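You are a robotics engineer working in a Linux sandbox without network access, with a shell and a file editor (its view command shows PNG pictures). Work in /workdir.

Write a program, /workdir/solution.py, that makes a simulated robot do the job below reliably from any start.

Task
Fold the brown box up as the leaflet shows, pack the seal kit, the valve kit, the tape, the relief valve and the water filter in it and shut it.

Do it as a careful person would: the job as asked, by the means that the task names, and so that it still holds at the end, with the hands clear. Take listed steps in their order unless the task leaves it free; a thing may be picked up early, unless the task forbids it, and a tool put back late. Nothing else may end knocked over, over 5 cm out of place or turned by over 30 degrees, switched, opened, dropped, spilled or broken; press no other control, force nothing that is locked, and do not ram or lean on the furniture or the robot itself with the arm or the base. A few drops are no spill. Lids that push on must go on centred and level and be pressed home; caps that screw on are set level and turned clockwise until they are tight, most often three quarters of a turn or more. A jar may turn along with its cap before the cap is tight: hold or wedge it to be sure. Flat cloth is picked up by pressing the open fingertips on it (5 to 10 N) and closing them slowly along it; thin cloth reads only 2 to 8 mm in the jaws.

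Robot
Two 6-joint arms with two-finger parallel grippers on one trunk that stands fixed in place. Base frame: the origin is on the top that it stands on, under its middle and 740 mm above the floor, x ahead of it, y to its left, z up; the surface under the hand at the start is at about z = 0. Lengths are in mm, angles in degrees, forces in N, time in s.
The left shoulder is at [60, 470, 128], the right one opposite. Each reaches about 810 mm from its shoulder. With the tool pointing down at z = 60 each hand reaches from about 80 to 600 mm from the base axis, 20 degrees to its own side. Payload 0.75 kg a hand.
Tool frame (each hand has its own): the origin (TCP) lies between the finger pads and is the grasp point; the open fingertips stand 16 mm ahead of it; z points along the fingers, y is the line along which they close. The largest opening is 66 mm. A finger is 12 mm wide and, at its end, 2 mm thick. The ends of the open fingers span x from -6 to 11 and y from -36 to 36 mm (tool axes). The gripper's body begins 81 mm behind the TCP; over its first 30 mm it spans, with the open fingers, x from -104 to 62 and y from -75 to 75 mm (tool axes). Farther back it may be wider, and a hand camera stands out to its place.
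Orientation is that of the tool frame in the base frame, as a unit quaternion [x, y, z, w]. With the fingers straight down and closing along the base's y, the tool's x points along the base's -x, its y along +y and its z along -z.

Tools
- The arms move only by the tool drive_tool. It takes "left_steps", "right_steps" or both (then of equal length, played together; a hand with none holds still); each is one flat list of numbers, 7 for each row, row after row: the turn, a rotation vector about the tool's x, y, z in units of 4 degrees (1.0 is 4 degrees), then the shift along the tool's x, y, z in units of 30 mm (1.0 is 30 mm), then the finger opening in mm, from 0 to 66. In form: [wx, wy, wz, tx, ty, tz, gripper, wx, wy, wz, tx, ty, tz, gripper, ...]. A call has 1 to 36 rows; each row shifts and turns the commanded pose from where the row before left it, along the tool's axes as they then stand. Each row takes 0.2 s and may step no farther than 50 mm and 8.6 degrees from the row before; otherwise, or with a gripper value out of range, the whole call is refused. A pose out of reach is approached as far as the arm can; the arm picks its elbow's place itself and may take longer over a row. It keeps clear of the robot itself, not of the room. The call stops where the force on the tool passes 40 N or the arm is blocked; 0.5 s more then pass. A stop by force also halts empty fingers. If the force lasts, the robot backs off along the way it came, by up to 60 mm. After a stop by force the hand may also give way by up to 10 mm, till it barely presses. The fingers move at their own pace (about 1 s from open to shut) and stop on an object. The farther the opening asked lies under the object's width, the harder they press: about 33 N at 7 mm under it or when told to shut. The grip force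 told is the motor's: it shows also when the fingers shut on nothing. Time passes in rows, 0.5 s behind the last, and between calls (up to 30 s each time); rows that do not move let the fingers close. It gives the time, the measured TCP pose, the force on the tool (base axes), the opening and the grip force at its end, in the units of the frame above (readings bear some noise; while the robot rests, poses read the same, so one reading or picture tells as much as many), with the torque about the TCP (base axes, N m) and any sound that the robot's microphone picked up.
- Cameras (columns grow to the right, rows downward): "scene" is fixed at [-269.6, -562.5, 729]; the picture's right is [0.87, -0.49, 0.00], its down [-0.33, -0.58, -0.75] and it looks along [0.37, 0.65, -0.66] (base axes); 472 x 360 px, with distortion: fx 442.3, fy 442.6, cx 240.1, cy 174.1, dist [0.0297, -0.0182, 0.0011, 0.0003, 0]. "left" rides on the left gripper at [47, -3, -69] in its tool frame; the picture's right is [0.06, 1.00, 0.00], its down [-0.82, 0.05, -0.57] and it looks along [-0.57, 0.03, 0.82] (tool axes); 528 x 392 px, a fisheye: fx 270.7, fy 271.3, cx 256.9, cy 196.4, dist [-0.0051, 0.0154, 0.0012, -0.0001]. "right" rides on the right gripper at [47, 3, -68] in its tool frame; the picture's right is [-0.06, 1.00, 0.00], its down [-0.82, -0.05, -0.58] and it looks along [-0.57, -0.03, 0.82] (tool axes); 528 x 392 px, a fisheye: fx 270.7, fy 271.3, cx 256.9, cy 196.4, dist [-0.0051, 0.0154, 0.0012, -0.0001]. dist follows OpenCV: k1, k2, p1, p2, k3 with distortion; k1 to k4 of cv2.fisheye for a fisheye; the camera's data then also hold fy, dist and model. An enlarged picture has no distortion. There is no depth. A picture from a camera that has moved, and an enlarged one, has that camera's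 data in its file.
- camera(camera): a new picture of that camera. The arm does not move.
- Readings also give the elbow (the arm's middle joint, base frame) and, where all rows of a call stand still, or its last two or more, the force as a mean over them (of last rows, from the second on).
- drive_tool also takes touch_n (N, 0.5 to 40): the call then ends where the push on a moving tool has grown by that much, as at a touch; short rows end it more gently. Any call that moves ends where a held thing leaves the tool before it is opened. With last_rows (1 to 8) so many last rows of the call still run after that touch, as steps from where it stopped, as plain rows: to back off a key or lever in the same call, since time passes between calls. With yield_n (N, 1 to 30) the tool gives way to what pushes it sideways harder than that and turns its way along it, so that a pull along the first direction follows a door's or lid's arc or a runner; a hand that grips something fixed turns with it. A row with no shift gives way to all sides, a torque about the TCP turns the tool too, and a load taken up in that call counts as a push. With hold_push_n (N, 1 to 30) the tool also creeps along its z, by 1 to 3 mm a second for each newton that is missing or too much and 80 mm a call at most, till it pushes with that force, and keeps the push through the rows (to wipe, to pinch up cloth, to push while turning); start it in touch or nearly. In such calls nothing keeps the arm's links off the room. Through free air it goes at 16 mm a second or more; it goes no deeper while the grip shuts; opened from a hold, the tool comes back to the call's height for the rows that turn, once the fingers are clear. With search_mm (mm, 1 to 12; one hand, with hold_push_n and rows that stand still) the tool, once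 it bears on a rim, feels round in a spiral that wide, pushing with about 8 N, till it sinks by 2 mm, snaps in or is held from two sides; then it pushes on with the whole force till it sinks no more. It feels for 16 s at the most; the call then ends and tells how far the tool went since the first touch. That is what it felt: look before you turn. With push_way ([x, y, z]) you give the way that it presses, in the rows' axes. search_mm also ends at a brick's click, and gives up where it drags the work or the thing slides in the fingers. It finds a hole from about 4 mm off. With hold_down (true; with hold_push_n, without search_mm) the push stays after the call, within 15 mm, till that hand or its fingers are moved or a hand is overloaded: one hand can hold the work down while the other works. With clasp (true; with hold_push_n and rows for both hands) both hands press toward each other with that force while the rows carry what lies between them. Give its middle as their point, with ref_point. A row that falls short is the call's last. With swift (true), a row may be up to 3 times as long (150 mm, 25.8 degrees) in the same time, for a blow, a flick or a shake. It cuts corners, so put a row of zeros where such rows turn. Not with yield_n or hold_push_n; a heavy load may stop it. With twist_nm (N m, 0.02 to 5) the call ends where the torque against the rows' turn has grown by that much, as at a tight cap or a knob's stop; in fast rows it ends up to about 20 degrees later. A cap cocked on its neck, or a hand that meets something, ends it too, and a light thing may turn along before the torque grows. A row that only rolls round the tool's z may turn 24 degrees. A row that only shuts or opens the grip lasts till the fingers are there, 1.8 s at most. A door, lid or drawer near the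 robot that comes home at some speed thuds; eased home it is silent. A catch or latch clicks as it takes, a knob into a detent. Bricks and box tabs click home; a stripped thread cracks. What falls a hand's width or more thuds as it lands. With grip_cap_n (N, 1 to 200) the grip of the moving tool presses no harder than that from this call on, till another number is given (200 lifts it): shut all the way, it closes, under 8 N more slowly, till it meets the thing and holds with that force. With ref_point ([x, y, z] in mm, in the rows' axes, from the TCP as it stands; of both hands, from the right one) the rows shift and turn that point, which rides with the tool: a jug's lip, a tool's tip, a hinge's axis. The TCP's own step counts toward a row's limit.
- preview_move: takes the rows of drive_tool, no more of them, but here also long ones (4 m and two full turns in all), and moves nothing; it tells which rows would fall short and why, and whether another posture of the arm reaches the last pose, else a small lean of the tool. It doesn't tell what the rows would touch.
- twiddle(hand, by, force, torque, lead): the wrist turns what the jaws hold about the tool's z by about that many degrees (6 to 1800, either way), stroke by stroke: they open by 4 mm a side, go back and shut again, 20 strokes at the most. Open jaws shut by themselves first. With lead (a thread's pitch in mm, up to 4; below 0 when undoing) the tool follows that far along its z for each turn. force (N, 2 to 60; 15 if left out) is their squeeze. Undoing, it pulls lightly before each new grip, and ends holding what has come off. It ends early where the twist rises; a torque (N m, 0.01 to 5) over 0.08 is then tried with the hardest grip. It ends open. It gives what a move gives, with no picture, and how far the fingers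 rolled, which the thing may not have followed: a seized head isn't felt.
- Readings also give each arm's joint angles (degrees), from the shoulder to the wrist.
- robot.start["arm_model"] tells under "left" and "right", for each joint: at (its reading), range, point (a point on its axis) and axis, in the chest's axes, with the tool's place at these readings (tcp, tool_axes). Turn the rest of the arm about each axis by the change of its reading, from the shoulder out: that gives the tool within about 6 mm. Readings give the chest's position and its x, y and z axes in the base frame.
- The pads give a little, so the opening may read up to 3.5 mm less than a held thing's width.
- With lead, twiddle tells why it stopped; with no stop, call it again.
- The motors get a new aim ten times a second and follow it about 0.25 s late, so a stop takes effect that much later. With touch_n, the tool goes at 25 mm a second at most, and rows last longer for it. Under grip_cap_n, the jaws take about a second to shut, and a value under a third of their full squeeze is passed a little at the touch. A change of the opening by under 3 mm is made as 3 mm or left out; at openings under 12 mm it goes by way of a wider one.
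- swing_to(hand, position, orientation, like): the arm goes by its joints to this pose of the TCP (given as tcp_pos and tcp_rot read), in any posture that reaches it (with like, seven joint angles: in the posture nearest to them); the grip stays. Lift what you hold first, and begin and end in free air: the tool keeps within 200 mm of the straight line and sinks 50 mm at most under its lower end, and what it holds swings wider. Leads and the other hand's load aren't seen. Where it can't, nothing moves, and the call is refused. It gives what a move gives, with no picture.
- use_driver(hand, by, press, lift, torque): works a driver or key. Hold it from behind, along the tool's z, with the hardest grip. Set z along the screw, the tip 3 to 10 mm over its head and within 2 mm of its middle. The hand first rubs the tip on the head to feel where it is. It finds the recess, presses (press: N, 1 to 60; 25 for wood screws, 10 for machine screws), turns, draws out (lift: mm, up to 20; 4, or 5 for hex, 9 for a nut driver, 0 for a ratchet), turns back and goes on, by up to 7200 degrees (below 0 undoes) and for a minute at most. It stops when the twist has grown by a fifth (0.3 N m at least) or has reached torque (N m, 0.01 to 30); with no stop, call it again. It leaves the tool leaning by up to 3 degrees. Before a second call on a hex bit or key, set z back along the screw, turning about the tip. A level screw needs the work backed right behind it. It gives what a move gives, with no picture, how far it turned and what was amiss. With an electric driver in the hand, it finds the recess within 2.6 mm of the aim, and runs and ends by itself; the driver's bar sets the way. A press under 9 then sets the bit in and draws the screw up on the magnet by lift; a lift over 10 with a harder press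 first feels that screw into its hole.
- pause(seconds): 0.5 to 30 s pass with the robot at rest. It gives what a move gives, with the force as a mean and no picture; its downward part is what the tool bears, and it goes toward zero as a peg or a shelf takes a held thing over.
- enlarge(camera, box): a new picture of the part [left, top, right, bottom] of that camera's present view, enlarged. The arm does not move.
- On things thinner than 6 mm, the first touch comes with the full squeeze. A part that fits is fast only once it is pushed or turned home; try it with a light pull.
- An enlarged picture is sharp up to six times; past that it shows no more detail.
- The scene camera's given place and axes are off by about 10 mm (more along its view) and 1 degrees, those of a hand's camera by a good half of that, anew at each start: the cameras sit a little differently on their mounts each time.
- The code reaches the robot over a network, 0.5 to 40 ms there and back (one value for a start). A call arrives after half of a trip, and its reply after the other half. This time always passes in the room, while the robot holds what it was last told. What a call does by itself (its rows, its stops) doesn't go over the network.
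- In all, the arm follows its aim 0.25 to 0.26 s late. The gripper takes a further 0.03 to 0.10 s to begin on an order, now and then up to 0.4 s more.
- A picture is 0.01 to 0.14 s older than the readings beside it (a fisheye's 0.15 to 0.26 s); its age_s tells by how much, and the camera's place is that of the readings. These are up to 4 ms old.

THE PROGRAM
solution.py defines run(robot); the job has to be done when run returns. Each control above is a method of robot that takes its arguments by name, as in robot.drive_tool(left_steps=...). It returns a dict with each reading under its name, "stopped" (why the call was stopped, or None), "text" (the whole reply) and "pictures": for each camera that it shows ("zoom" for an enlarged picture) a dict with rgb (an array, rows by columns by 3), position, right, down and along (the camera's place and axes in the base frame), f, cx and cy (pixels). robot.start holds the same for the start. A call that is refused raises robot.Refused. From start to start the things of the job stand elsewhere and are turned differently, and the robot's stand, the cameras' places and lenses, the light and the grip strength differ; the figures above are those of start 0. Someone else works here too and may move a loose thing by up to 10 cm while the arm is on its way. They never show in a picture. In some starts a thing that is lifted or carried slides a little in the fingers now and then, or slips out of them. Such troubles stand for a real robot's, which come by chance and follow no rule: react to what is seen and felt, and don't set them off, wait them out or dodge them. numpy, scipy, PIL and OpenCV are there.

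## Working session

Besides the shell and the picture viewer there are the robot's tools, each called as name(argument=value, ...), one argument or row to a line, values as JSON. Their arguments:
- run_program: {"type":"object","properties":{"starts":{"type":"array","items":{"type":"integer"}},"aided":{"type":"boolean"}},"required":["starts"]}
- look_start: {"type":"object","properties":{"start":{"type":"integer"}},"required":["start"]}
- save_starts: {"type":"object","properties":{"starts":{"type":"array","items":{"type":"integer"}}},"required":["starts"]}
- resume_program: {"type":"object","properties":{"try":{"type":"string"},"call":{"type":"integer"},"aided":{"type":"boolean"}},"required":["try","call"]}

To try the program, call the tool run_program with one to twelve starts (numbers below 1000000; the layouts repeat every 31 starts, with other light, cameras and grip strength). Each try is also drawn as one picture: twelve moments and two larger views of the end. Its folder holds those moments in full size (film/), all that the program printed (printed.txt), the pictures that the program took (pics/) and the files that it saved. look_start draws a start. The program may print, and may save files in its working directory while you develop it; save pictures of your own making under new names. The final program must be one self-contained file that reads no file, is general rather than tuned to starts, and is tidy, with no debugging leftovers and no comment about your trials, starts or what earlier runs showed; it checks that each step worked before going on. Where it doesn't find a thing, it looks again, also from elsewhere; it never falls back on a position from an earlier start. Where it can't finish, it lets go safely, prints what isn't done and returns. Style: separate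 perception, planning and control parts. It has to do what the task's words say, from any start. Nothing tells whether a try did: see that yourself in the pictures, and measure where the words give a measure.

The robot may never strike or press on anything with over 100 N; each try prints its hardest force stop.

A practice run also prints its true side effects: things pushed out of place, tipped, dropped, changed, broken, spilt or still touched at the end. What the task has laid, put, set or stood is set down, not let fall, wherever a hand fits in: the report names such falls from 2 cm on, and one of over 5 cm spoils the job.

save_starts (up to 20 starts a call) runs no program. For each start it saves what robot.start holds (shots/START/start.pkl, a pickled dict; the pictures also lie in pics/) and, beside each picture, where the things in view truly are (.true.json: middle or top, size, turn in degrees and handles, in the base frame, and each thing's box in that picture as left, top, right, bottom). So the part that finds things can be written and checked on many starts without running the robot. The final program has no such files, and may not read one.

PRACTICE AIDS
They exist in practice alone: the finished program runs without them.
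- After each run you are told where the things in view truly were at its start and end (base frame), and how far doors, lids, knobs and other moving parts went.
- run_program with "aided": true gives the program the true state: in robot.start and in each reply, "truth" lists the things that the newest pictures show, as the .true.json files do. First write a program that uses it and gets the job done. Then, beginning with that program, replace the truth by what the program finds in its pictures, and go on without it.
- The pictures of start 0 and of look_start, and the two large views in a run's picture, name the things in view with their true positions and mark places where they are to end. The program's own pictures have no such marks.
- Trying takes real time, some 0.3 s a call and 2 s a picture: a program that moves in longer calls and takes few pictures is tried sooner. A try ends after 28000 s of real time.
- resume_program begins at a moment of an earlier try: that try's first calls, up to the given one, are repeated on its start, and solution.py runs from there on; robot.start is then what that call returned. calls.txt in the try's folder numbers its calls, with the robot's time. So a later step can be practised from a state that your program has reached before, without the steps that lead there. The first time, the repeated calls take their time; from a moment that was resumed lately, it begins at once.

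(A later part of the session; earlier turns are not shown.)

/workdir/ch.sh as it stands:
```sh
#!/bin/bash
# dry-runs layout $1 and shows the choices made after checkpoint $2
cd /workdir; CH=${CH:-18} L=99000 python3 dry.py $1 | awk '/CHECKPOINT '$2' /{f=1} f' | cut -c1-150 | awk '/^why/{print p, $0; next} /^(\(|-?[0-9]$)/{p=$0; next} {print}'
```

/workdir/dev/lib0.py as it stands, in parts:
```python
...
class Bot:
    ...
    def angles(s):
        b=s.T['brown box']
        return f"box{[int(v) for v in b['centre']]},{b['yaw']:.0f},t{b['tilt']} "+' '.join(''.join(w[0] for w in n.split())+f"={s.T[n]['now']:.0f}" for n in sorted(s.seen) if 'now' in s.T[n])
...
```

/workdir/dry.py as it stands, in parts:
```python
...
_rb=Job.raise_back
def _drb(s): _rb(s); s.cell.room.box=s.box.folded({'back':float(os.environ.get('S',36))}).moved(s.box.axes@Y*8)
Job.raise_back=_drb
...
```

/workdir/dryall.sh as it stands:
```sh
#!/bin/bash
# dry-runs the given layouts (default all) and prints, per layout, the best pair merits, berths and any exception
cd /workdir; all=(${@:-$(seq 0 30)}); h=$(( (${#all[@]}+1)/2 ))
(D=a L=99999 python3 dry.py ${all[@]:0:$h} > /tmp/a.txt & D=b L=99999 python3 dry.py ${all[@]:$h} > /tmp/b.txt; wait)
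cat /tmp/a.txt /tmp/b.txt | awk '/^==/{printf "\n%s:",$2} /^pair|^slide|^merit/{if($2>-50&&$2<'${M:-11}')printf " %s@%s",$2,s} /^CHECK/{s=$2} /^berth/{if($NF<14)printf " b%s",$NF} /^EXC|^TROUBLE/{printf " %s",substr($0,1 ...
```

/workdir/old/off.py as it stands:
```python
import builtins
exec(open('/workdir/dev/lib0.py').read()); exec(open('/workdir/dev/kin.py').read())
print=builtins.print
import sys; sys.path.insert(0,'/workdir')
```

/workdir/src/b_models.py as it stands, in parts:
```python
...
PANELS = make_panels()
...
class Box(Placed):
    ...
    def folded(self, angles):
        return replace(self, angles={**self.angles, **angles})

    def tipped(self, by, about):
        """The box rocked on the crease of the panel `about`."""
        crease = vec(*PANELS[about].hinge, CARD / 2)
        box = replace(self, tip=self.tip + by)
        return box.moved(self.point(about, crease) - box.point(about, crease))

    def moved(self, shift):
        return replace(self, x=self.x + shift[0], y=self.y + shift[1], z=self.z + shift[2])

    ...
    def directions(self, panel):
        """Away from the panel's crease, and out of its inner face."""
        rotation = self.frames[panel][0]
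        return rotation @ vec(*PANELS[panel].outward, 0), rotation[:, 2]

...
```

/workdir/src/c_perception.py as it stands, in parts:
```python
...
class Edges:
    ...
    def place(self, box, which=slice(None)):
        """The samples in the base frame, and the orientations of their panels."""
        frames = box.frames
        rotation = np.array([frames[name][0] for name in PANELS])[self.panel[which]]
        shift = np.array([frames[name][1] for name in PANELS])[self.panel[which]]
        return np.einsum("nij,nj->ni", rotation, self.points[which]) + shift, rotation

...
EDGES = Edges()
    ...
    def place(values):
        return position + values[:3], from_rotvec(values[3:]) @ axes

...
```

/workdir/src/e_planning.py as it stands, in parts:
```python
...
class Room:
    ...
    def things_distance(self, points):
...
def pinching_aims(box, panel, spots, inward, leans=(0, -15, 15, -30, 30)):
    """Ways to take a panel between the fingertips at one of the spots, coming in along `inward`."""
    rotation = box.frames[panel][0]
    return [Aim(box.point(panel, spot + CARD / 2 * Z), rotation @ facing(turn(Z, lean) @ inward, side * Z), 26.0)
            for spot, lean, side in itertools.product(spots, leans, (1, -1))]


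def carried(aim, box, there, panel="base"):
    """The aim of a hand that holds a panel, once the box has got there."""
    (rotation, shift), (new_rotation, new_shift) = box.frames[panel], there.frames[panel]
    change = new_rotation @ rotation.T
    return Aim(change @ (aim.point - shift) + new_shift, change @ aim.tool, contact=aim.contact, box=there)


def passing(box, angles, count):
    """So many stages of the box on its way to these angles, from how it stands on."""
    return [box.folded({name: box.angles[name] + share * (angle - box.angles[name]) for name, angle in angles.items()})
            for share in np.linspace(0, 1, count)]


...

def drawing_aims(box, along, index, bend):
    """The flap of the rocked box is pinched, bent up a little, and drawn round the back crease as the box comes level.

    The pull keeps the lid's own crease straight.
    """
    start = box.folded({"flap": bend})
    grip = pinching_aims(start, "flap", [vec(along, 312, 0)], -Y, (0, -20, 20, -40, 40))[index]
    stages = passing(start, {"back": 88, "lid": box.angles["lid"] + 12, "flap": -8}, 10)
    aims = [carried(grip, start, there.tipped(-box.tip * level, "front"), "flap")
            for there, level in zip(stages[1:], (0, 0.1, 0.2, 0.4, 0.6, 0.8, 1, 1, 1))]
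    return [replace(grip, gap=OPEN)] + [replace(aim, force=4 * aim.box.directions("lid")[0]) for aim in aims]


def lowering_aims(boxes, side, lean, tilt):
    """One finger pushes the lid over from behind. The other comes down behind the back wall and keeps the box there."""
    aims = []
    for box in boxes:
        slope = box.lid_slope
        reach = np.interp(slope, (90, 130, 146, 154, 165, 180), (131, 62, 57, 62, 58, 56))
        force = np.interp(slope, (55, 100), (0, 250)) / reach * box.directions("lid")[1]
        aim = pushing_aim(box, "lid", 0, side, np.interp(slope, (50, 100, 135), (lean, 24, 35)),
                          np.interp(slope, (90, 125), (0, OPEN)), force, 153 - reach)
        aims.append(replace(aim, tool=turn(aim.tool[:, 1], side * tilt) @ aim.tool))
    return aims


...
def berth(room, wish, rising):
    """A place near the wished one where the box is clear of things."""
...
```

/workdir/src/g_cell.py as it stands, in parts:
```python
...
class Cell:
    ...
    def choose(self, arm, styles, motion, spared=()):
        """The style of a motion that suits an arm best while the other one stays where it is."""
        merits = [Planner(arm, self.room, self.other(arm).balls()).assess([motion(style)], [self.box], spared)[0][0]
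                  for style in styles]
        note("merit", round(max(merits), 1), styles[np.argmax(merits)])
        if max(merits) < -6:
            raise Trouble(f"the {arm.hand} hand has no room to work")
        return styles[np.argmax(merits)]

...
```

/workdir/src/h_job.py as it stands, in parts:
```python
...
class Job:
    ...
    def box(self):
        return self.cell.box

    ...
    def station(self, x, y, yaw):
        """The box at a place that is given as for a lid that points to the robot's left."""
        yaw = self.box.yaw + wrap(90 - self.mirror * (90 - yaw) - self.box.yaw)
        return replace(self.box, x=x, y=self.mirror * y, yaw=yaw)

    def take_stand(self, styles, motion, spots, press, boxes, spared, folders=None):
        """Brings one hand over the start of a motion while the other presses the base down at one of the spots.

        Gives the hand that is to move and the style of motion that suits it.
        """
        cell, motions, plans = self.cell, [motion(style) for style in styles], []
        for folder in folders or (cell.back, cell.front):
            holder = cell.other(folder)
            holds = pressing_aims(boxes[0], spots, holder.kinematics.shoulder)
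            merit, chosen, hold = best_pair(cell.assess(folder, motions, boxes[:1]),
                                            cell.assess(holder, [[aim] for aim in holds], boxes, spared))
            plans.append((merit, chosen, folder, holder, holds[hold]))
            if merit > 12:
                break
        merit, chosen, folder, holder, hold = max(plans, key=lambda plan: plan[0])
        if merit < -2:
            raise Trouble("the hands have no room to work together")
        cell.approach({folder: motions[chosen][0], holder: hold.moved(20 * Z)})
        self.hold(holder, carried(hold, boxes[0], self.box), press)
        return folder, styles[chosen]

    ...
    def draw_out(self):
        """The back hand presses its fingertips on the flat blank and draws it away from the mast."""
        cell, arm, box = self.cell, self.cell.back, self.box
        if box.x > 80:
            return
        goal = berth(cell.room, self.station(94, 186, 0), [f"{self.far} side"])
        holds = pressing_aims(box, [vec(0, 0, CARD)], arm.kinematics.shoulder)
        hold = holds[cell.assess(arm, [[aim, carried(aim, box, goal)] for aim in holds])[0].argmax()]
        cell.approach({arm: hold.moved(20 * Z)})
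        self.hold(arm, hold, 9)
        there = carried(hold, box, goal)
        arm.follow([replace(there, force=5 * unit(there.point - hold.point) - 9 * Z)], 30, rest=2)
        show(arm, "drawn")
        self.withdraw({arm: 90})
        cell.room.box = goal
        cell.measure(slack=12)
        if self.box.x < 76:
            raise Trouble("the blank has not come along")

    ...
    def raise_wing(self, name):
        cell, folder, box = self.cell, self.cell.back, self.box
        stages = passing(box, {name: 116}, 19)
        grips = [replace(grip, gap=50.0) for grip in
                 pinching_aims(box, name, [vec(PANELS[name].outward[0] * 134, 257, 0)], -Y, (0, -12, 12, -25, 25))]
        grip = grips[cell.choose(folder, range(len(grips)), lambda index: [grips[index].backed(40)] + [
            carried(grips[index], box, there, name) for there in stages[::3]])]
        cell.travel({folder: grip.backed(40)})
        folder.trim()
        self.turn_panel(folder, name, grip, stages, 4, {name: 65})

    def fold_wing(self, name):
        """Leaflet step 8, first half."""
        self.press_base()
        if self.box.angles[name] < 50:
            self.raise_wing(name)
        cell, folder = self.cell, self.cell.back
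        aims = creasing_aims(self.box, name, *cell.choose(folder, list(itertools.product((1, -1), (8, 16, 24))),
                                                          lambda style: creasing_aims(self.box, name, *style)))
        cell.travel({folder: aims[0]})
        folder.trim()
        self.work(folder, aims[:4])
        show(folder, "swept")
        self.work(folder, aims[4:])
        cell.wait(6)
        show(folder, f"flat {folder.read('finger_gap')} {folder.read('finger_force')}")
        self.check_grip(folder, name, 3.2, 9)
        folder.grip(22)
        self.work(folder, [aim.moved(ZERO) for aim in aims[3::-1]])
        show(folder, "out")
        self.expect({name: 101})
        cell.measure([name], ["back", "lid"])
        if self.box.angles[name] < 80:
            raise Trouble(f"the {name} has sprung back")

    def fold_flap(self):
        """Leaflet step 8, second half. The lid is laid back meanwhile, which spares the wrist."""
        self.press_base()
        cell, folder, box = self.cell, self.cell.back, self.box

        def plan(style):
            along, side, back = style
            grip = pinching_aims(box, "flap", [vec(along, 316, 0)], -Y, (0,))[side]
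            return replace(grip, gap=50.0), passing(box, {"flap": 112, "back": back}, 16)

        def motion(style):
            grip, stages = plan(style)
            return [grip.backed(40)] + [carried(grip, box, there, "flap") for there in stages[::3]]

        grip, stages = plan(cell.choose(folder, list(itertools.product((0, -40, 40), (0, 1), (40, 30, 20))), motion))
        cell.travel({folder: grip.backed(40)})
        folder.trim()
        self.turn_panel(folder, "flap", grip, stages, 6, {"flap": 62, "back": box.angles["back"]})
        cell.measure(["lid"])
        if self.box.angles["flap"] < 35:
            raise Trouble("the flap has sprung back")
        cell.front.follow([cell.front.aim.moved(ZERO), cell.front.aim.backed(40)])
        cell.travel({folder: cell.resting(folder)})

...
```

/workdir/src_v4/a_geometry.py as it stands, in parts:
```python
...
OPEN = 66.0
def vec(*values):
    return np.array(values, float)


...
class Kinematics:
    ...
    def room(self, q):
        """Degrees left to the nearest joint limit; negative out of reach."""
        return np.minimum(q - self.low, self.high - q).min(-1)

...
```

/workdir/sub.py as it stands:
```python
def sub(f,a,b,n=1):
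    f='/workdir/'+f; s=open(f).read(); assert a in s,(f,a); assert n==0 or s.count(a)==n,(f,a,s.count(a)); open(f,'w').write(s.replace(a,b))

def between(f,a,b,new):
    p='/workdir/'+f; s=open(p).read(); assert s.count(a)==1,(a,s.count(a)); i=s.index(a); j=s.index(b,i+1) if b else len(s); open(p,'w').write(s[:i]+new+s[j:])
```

```bash
cd /workdir && for n in 13 4 12; do L=99999 python3 dry.py $n | grep berth; CH=10 ./ch.sh $n s11 | head -11; done; CH=18 ./ch.sh 28 s13 | head -19
```

```text
berth [ 94. 186.   0.] 14
berth [168. 210.   0.] 14
berth [183.   31.5  -2. ] 8
CHECKPOINT s11 323
0 why l plinth32:-58/e-100 plinth32:-29 plinth32:-19 plinth32:-3 box37:5 box37:6 box37:8 box37:9
1 why l plinth36:-58 plinth36:-29 plinth36:-21 plinth36:-7 plinth39:-10 plinth39:-24 plinth39:-32 plinth39:-34
2 why l plinth32:-47 plinth32:-24/e-100 plinth32:-24 plinth43:-16 plinth44:-18 plinth44:-20 plinth44:-22 plinth44:-22
3 why l plinth36:-43 plinth36:-21 plinth36:-23 plinth43:-17 plinth44:-21 plinth44:-25/e-2 plinth40:-29/e-2 plinth40:-31/e-2
4 why l plinth32:-48/e-100 plinth32:-24 plinth32:-6 box37:11 box37:10 box37:10 box37:10 box37:9
5 why l plinth36:-51/e-100 plinth36:-26/e-100 plinth36:-10/e-100 plinth39:-3/e-100 plinth39:-11 plinth39:-18 plinth39:-22 plinth39:-22
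6 why l plinth32:-21 box37:-15 plinth32:-17/e-2 plinth43:-19/e-100 plinth44:-38/e-3 plinth44:-55/e-100 plinth44:-68/e-100 plinth44:-70/e-100
7 why l plinth36:-16 box39:-28 plinth36:-14 plinth43:-19 plinth44:-39/e-3 plinth44:-59/e-100 plinth44:-73/e-100 plinth44:-76/e-100
8 why l plinth32:-22/e-100 plinth32:-8 plinth32:14 . . . . .
9 why l plinth36:-27/e-100 plinth36:-13 plinth39:-1 plinth39:0 plinth39:1/e-100 plinth39:3 plinth39:3 plinth39:3
berth [ 94. 186.   0.] 14
berth [168. 210.   0.] 14
berth [185.5  30.5  -4. ] 14
CHECKPOINT s11 336
0 why l plinth32:-59 plinth32:-31 plinth32:-25 plinth32:-10 box37:5 box37:6 box37:8 box37:9
1 why l plinth36:-56 plinth36:-30 plinth36:-26 plinth36:-13 plinth40:-2 plinth39:-16 plinth39:-28 plinth39:-33
2 why l plinth32:-39 plinth32:-21/e-2 plinth32:-25/e-3 plinth32:-20 plinth43:-11 plinth44:-14 plinth44:-15 plinth44:-16
3 why l plinth36:-34 plinth36:-17 plinth36:-23 plinth36:-21 plinth43:-14 plinth44:-18 plinth40:-25 plinth40:-31
4 why l plinth32:-58 plinth32:-31 plinth32:-15 plinth32:6 box37:10 box37:10 box37:10 box37:9
5 why l plinth36:-60/e-2 plinth36:-32 plinth36:-18 plinth36:1 plinth39:-4 plinth39:-12 plinth39:-17 plinth39:-19
6 why l plinth39:-15 box37:-15 plinth32:-14 plinth32:-19/e-100 plinth44:-24/e-2 plinth44:-43/e-3 plinth44:-58/e-100 plinth44:-65/e-100
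7 why l plinth36:-4 box39:-28 plinth36:-10 plinth36:-17 plinth44:-25/e-2 plinth44:-45/e-100 plinth44:-62/e-100 plinth44:-71/e-100
8 why l plinth32:-37/e-100 plinth32:-19 plinth32:3 . . . . .
9 why l plinth36:-42/e-100 plinth36:-23/e-2 plinth36:-2/e-2 plinth39:3/e-100 plinth39:5 plinth39:6 plinth39:7 plinth39:7
berth [ 94. 186.   0.] 14
berth [136.  207.   -3.5] 14
berth [155. 203.   2.] 14
berth [166.5  30.    0. ] 3
CHECKPOINT s11 365
0 why l plinth32:-45/e-100 plinth32:-18 plinth32:-3 box37:3 box37:5 box37:6 box37:8 box37:9
1 why l plinth36:-47/e-100 plinth36:-20 plinth36:-7 plinth40:-8/e-100 plinth39:-21/e-100 plinth39:-30/e-3 plinth39:-32 plinth39:-26
2 why l plinth32:-51/e-100 plinth32:-21 plinth44:-19 plinth44:-22 plinth44:-24/e-3 plinth44:-26/e-4 plinth44:-26/e-100 plinth44:-25/e-5
3 why l plinth36:-50 plinth36:-21 plinth44:-20 plinth44:-25 plinth44:-29/e-2 plinth44:-31/e-4 plinth44:-32/e-100 plinth44:-30/e-5
4 why l plinth32:-24/e-100 plinth32:-6 box37:11 box37:11 box37:10 box37:10 box37:10 box37:9
5 why l plinth36:-28/e-100 plinth36:-9/e-2 plinth39:-2 plinth39:-10 plinth39:-17 plinth39:-21/e-100 plinth39:-22 plinth39:-19
6 why l plinth32:-36 box37:-15/e-100 plinth44:-20/e-100 plinth44:-39/e-3 plinth44:-57/e-100 plinth44:-71/e-100 plinth44:-75/e-100 plinth44:-66/e-100
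7 why l plinth36:-32 box39:-28 plinth44:-19 plinth44:-39/e-3 plinth44:-60/e-100 plinth44:-76/e-100 plinth44:-80/e-100 plinth44:-70/e-100
8 why l plinth32:6/e-2 plinth32:14 . . . . . .
9 why l plinth39:-8/e-2 plinth39:-2 plinth39:-1 plinth39:1 plinth39:2 plinth39:2/e-100 plinth39:2 plinth39:2
CHECKPOINT s13 432
(0, 0, 40) why l plinth32:-46/e-100 plinth32:-43/e-100 plinth32:13 . . . other36:-10/e-2
(0, 0, 30) why l plinth32:-46/e-100 plinth32:-43/e-100 plinth32:1 . . . other36:-4
(0, 0, 20) why l plinth32:-46/e-100 plinth32:-43/e-100 plinth32:-11 . . . other36:9
(0, 1, 40) why l plinth36:-43/e-2 plinth36:-40 plinth36:14 . . . other32:-9/e-2
(0, 1, 30) why l plinth36:-43/e-2 plinth36:-40 plinth36:2 . . . other32:-3
(0, 1, 20) why l plinth36:-43/e-2 plinth36:-40 plinth36:-10 . . . other32:10
(-40, 0, 40) why l plinth32:-49/e-100 plinth32:-46 plinth32:11 . . . other36:2/e-2
(-40, 0, 30) why l plinth32:-49/e-100 plinth32:-46 plinth32:-1 . . . other36:7
(-40, 0, 20) why l plinth32:-49/e-100 plinth32:-46 plinth32:-14 . . . other36:18
(-40, 1, 40) why l plinth36:-50/e-100 plinth36:-47 plinth36:10 . . . other32:-2/e-2
(-40, 1, 30) why l plinth36:-50/e-100 plinth36:-47 plinth36:-2 . . . other32:3
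(-40, 1, 20) why l plinth36:-50/e-100 plinth36:-47 plinth36:-14 . . . other32:15
(40, 0, 40) why l plinth32:-21 plinth32:-19/e-2 . . . . other36:9/e-2
(40, 0, 30) why l plinth32:-21 plinth32:-19/e-2 plinth32:16 . . . other36:14
(40, 0, 20) why l plinth32:-21 plinth32:-19/e-2 plinth32:6 . . . .
(40, 1, 40) why l plinth36:-17 plinth36:-15 . . . . other44:13/e-2
(40, 1, 30) why l plinth36:-17 plinth36:-15 . . . . other32:18
(40, 1, 20) why l plinth36:-17 plinth36:-15 plinth36:9 . . . .
```

```bash
cd /workdir && python3 - <<'EOF'
from sub import *
J='src/h_job.py'; E='src/e_planning.py'
sub('dry.py',"{'back':float(os.environ.get('S',36))}","{'back':float(os.environ.get('S',38)),'lid':float(os.environ.get('LID',13))}")
between(E,'def drawing_aims(','def lowering_aims','''def drawing_aims(box, along, index, bend):
    """The flap of the rocked box is pinched, bent up a little, and drawn round the back crease as the box comes level.

    The pull keeps the lid's own crease straight until the back wall stands. A little bend is then put into it,
    which leaves the lid steep enough for the hand to get at its wings.
    """
    start = box.folded({"flap": bend})
    grip = pinching_aims(start, "flap", [vec(along, 312, 0)], -Y, (0, -20, 20, -40, 40))[index]
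    stages = passing(start, {"back": 88, "lid": max(box.angles["lid"], 12), "flap": -8}, 10)
    stages += passing(stages[-1], {"back": 90, "lid": 30}, 3)[1:]
    aims = [carried(grip, start, there.tipped(-box.tip * level, "front"), "flap")
            for there, level in zip(stages[1:], (0, 0.1, 0.2, 0.4, 0.6, 0.8, 1, 1, 1, 1, 1))]
    return [replace(grip, gap=OPEN)] + [replace(aim, force=pull * aim.box.directions("lid")[0])
                                        for aim, pull in zip(aims, [4] * 9 + [1, 0])]


''')
sub(J,'''            along, side, back = style
            grip = pinching_aims(box, "flap", [vec(along, 316, 0)], -Y, (0,))[side]''','''            along, index, back = style
            grip = pinching_aims(box, "flap", [vec(along, 316, 0)], -Y, (0, -18, 18))[index]''')
sub(J,'itertools.product((0, -40, 40), (0, 1), (40, 30, 20))','itertools.product((0, -45, 45), range(6), (32, 22, 12))')
EOF
./mk.sh; time M=9 ./dryall.sh 4 13 23 29 7 28 2 12
```

```text
4: 4.1@s12 3.4@s12 6.7@s14 3.8@s15 8.4@s17
13: b8 4.2@s12 3.4@s12 7.1@s14 3.7@s15 8.4@s17
23: 8.9@s4 b11 4.3@s12 3.4@s12 7.2@s14 5.9@s15 8.4@s17
29: 2.1@s10 4.3@s12 5.4@s12 7.2@s14 4.6@s15 8.3@s17
7: -20.7@s10 -20.7@s10 -20.7@s10 -20.7@s10 -20.7@s10 EXC choose:1541 < _dch:2525 < draw_lid_up:2047 < raise_back:2070 < _drb:41 < attempt:2374 
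28: -16.3@s10 -16.3@s10 -16.3@s10 -16.3@s10 -16.3@s10 EXC choose:1541 < _dch:2525 < draw_lid_up:2047 < raise_back:2070 < _drb:41 < attempt:2374 
2: -20.7@s10 -20.7@s10 -20.7@s10 -20.7@s10 -20.7@s10 EXC choose:1541 < _dch:2525 < draw_lid_up:2047 < raise_back:2070 < _drb:41 < attempt:2374 
12: 4.4@s0 b3 4.4@s12 8.7@s12 7.3@s14 4.6@s15 8.3@s17

real	1m32.635s
user	2m49.105s
sys	0m6.043s
```

```bash
cd /workdir && CH=60 ./ch.sh 7 s10 | head -63 | grep -E "18\)|^-?1 " | cut -c1-130 | head -33; CH=10 ./ch.sh 4 s12 | head -18
```

```text
1 why r . .
-1 why r . .
(0, 0, 18) why l plinth32:-14 plinth32:-17/e-2 . . . . . . . . . . ./e-100
(0, 1, 18) why l plinth36:-10 plinth36:-12 . . . . . . . . . . ./e-100
(0, 2, 18) why l . plinth39:9 ./e-100 . . . . . . . . . ./e-100
(0, 3, 18) why l . . . . . . . . . . . . ./e-100
(0, 4, 18) why l plinth32:-45/e-100 plinth32:-39 plinth32:11 . . . . . . . . . ./e-100
(0, 5, 18) why l plinth36:-43/e-100 plinth36:-37 plinth36:13 . . . . . . . . . ./e-100
(0, 6, 18) why l . box37:10 box37:5/e-100 box37:5/e-2 box37:5 box37:5 box37:5 box37:5 box37:5 box37:5 box37:5 box37:5 box37:3/e-10
(0, 7, 18) why l . . . . . . . . . . . . ./e-100
(0, 8, 18) why l plinth32:-43 plinth32:-37 plinth32:7 . . . . . . . . . .
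(0, 9, 18) why l plinth36:-45 plinth36:-39/e-100 box37:5 box37:5 box37:5 box37:5 box37:5 box37:5 box37:5 box37:5 box37:5 box37:5 b
(-60, 0, 18) why l plinth32:-44/e-100 plinth32:-48/e-100 plinth32:8 . . . . . . . . . ./e-100
(-60, 1, 18) why l plinth36:-43/e-100 plinth36:-47 plinth36:9 . . . . . . . . . ./e-100
(-60, 2, 18) why l plinth32:-22 plinth32:-31 plinth32:16 . . . . . . . . . ./e-100
(-60, 3, 18) why l plinth36:-18 plinth36:-27 . . . . . . . . . . ./e-100
(-60, 4, 18) why l plinth32:-34/e-2 plinth32:-40 plinth32:10 . . . . . . . . room39:-4 room39:0/e-100
(-60, 5, 18) why l plinth36:-37 plinth36:-43/e-100 plinth36:9 . . . . . . . . . ./e-100
(-60, 6, 18) why l plinth26:4 plinth32:-2 box37:5/e-100 box37:5 box37:5 box37:5 box37:5 box37:5 box37:5 box37:5 box37:5 box37:5 bo
(-60, 7, 18) why l plinth11:7 box39:-5 box39:-10 box39:-10 box39:-10 box39:-10 box39:-10 box39:-10 box39:-10 box39:-10 box39:-10 b
(-60, 8, 18) why l plinth29:-6 plinth32:-14 . . . . . . . . room39:1 room39:-29 room39:-36/e-3
(-60, 9, 18) why l plinth12:-10 plinth36:-18 ./e-100 . . . . . . . room44:9 room44:-9 room45:1/e-4
(60, 0, 18) why l plinth39:17 plinth39:12 ./e-100 . . . . . . . . . ./e-100
(60, 1, 18) why l . . . . . . . . . . . . ./e-100
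(60, 2, 18) why l . . ./e-100 . . . . . . . . ./e-100 ./e-100
(60, 3, 18) why l . . . . . . . . . . . ./e-100 ./e-100
(60, 4, 18) why l plinth32:-10 plinth32:2/e-100 . . . . . . . . . . ./e-100
(60, 5, 18) why l plinth36:-5 plinth36:6 . . . . . . . . . . ./e-100
(60, 6, 18) why l . . ./e-2 ./e-100 . . . . . . . ./e-100 ./e-100
(60, 7, 18) why l . . . . . . . . . . . ./e-100 ./e-100
(60, 8, 18) why l plinth32:-41 plinth32:-16 box39:-10 box39:-10 box39:-10 box39:-10 box39:-10 box39:-10 box39:-10 box39:-10 box39:
(60, 9, 18) why l plinth36:-39 plinth36:-15 box37:5 box37:5 box37:5 box37:5 box37:5 box37:5 box37:5 box37:5 box37:5 box37:5 box37:
CHECKPOINT s12 381
0 why l ./e-100 box39:17/e-100 . . . . . box36:14
1 why l . box37:1 box37:1 box37:3 box37:5 box37:6 box37:8 box37:9
2 why l ./e-100 ./e-100 . . . . . box36:17
3 why l . box37:11 box37:11 box37:11 box37:10 box37:10 box37:10 box37:9
4 why l ./e-100 box39:-3/e-100 box39:7 box34:13 box34:12 box34:12 box36:11 box34:11
5 why l . box37:-11 box37:-4 box38:5 box38:7 box38:8 box38:10 box38:11
6 why l ./e-100 ./e-100 . . . . . .
7 why l thing39:-9 thing39:-10 thing39:12 . . . . .
8 why l box39:6/e-100 box39:-28/e-100 box34:3 box34:4 box35:2 box36:3 box34:8 box34:9
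9 why l box37:9 box37:-15 box38:-2 box34:6 box33:5 box32:5 box34:8 box34:9
merit 4.1 3
(1, 8) why l ./e-100 ./e-100 ./e-100 box34:13/e-100 box34:12/e-100 box34:12/e-100
(1, 16) why l ./e-100 ./e-100 ./e-100 box34:17/e-100 box34:15/e-100 box34:15/e-100
(1, 24) why l ./e-100 ./e-100 ./e-100 ./e-100 ./e-100 ./e-100
(-1, 8) why l . box37:9 box37:5 box37:5 box37:5 box37:5
(-1, 16) why l thing39:8 thing39:2 box37:10 box37:9 box37:9 box37:8
(-1, 24) why l thing39:-14 thing39:-15 thing39:1 box37:11 box37:11 box37:10
```

```bash
cd /workdir && python3 - <<'EOF'
from sub import *
E='src/e_planning.py'
sub(E,'{"back": 90, "lid": 30}, 3)','{"back": 90, "lid": 29, "flap": -18}, 3)')
EOF
./mk.sh; time M=4 ./dryall.sh
```

```text
0: -2.8@s0 -2.7@s0 -2.8@s0 -2.8@s0 -2.8@s0 EXC take_stand:1830 < _dts:2519 < fold_side:1917 < attempt:2374 < go:2501 < exp:2528 < run
1: 3.4@s12
3: b9 3.4@s12
4: 3.4@s12 3.8@s15
5: -1.8@s12 3.4@s12
8: b7 -3.0@s12 2.6@s12 3.9@s15
9: b8 3.5@s15
12: b3
13: b8 3.4@s12 3.7@s15
14: -7.6@s0 -7.6@s0 -7.6@s0 -7.6@s0 -7.6@s0 EXC take_stand:1830 < _dts:2519 < fold_side:1917 < attempt:2374 < go:2501 < exp:2528 < run
15: b12 3.4@s12
17: -6.1@s0 -6.0@s0 -6.1@s0 -6.1@s0 -6.1@s0 EXC take_stand:1830 < _dts:2519 < fold_side:1917 < attempt:2374 < go:2501 < exp:2528 < run
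18: b8 3.4@s12
19: -1.3@s0 b4 -3.4@s12 -0.4@s12 1.7@s15
20: b13 3.4@s12
21: b7 2.1@s15
22: 2.2@s0 b13 3.4@s12 3.8@s15
23: b11 3.4@s12
24: b12
25: -5.5@s0 -5.5@s0 -5.6@s0 -5.6@s0 -5.6@s0 EXC take_stand:1830 < _dts:2519 < fold_side:1917 < attempt:2374 < go:2501 < exp:2528 < run
26: b10 3.8@s15
27: 2.5@s0 b8 -3.4@s12 0.6@s12 3.5@s15
28: -2.2@s12 3.1@s12
30: b8 3.4@s12 3.4@s15

real	5m12.244s
user	9m41.748s
sys	0m21.018s
```

```bash
cd /workdir && CH=10 ./ch.sh 27 s12 | head -18; sed -n '/^FINGER_BALLS/,/^def arm_balls/p' src/b_models.py
```

```text
CHECKPOINT s12 370
0 why l ./e-100 box39:17/e-100 . . . . . box36:14
1 why l . box37:1 box37:1 box37:3 box37:5 box37:6 box37:8 box37:9
2 why l ./e-100 ./e-100 . . . . . box36:17
3 why l thing39:17 thing39:-0 box37:11 box37:11 box37:10 box37:10 box37:10 box37:9
4 why l . box39:-3 box39:7 box34:13 box34:12 box34:12 box36:11 box34:11
5 why l . box37:-11 box37:-4 box38:5 box38:7 box38:8 box38:10 box38:11
6 why l ./e-100 ./e-100 . . . . . .
7 why l thing39:-2 thing39:-25 thing39:-4 . . . . .
8 why l box39:6 box39:-28/e-2 box34:3/e-100 box34:4/e-2 box35:2 box36:3 box34:8 box34:9
9 why l box37:9 box37:-15/e-2 box38:-2/e-3 box34:6 box33:5 box32:5 box34:8 box34:9
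merit -3.4 1
(1, 8) why l ./e-100 ./e-100 ./e-100 box34:13/e-2 box34:12/e-2 box34:12/e-100
(1, 16) why l ./e-100 ./e-100 ./e-100 box34:17/e-100 box34:15/e-100 box34:15/e-100
(1, 24) why l thing37:17/e-100 thing37:17/e-100 ./e-100 ./e-100 ./e-100 ./e-100
(-1, 8) why l thing39:11 thing39:2 box37:5 box37:5 box37:5 box37:5
(-1, 16) why l thing39:1 thing39:-16 thing39:-0 box37:9 box37:9 box37:8
(-1, 24) why l thing39:-10 thing39:-29 thing39:-17 box37:11 box37:11 box37:10
FINGER_BALLS = np.array(
    [(3 - back / 22 + side * spread, 0.75 + 0.255 * min(back, 55), 16 - back, radius)
     for back, spread, radius in ((3, 3, 3), (9, 4, 4), (17, 4.5, 5.5), (28, 6.5, 7), (42, 9, 9),
                                  (56, 13, 11), (70, 14, 11), (86, 8, 12))
     for side in (-1, 1)])
LINK_BALLS = 12


def arm_balls(kinematics, q, gap, load=None):
```

```bash
cd /workdir && python3 - <<'EOF'
from sub import *
J='src/h_job.py'; C='src/g_cell.py'
sub(J,'(0, -12, 12, -25, 25))]','(0, -6, -12, 12, 25))]') if False else None
sub(J,'''pinching_aims(box, name, [vec(PANELS[name].outward[0] * 134, 257, 0)], -Y, (0, -12, 12, -25, 25))]''','''pinching_aims(box, name, [vec(out * 134, 257, 0)], -Y, -out * vec(-8, 0, 6, 13, 25))]''')
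sub(J,'''        stages = passing(box, {name: 116}, 19)
''','''        stages, out = passing(box, {name: 116}, 19), PANELS[name].outward[0]
''')
sub(J,'(8, 16, 24))','(2, 8, 16, 24))')
sub(C,'if max(merits) < -6:','if max(merits) < -9:')
sub(J,'''        if box.x > 80:
            return
        goal = berth(cell.room, self.station(94, 186, 0), [f"{self.far} side"])
''','''        goal = self.station(94, 186, 0)
        goal = goal.moved(min(0, cell.room.things_distance(EDGES.place(goal)[0]).min() - 60) * X)
        if box.x > goal.x - 12:
            return
''')
sub(J,'if self.box.x < 76:','if self.box.x < goal.x - 15:')
sub(J,'"""The back hand presses its fingertips on the flat blank and draws it away from the mast."""','"""The back hand presses on the flat blank and draws it away from the mast, as far as the leaflet allows."""')
EOF
./mk.sh; time M=4 ./dryall.sh 0 14 17 19 22 25 27 28 18 21 3 8
```

```text
0: b0 0.3@s12 -0.6@s12 1.8@s15
14: b8 3.8@s15
17: b4 2.8@s12 3.4@s12
19: -1.3@s0 b4 0.9@s12 -0.3@s12 1.7@s15
22: 2.2@s0 b13 3.8@s15
25: b4
27: b8 0.9@s12 0.7@s12 3.5@s15
28: 1.1@s12
18: b8 3.0@s12 3.4@s12
21: b7 2.1@s15
3: b9 2.2@s12 3.4@s12
8: b7 0.6@s12 2.6@s12 3.9@s15

real	3m11.778s
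user	5m41.161s
sys	0m17.208s
```

```bash
cd /workdir && grep -m2 "^pair" runs/061_start236/out.txt runs/061_start143/out.txt; WHY=6 L=99999 python3 dry.py 19 | sed -n '/CHECKPOINT s0/,/CHECKPOINT s1 /p' | grep -v "^why r" | cut -c1-140; python3 - <<'EOF'
from sub import *
sub('src/h_job.py','if merit < -2:','if merit < -6:')
EOF
./mk.sh
```

```text
runs/061_start236/out.txt:pair 1.5 -2.3 16.2
runs/061_start236/out.txt:pair -64.1 -84.4 16.7
runs/061_start143/out.txt:pair 2.3 -1.4 16.2
runs/061_start143/out.txt:pair -64.1 -84.4 16.7
CHECKPOINT s0 59
why l . . . . thing36:-5 . . .
why l . . . . thing32:-5 . . .
why l . . . . thing36:-6 . . .
why l . . . . thing32:-6 . . .
why l . . . . thing36:-4 . . .
why l . . . . thing32:-5 . . .
pair -1.3 -5.9 16.2
pair -64.1 -84.4 16.7
CHECKPOINT s1 88
```

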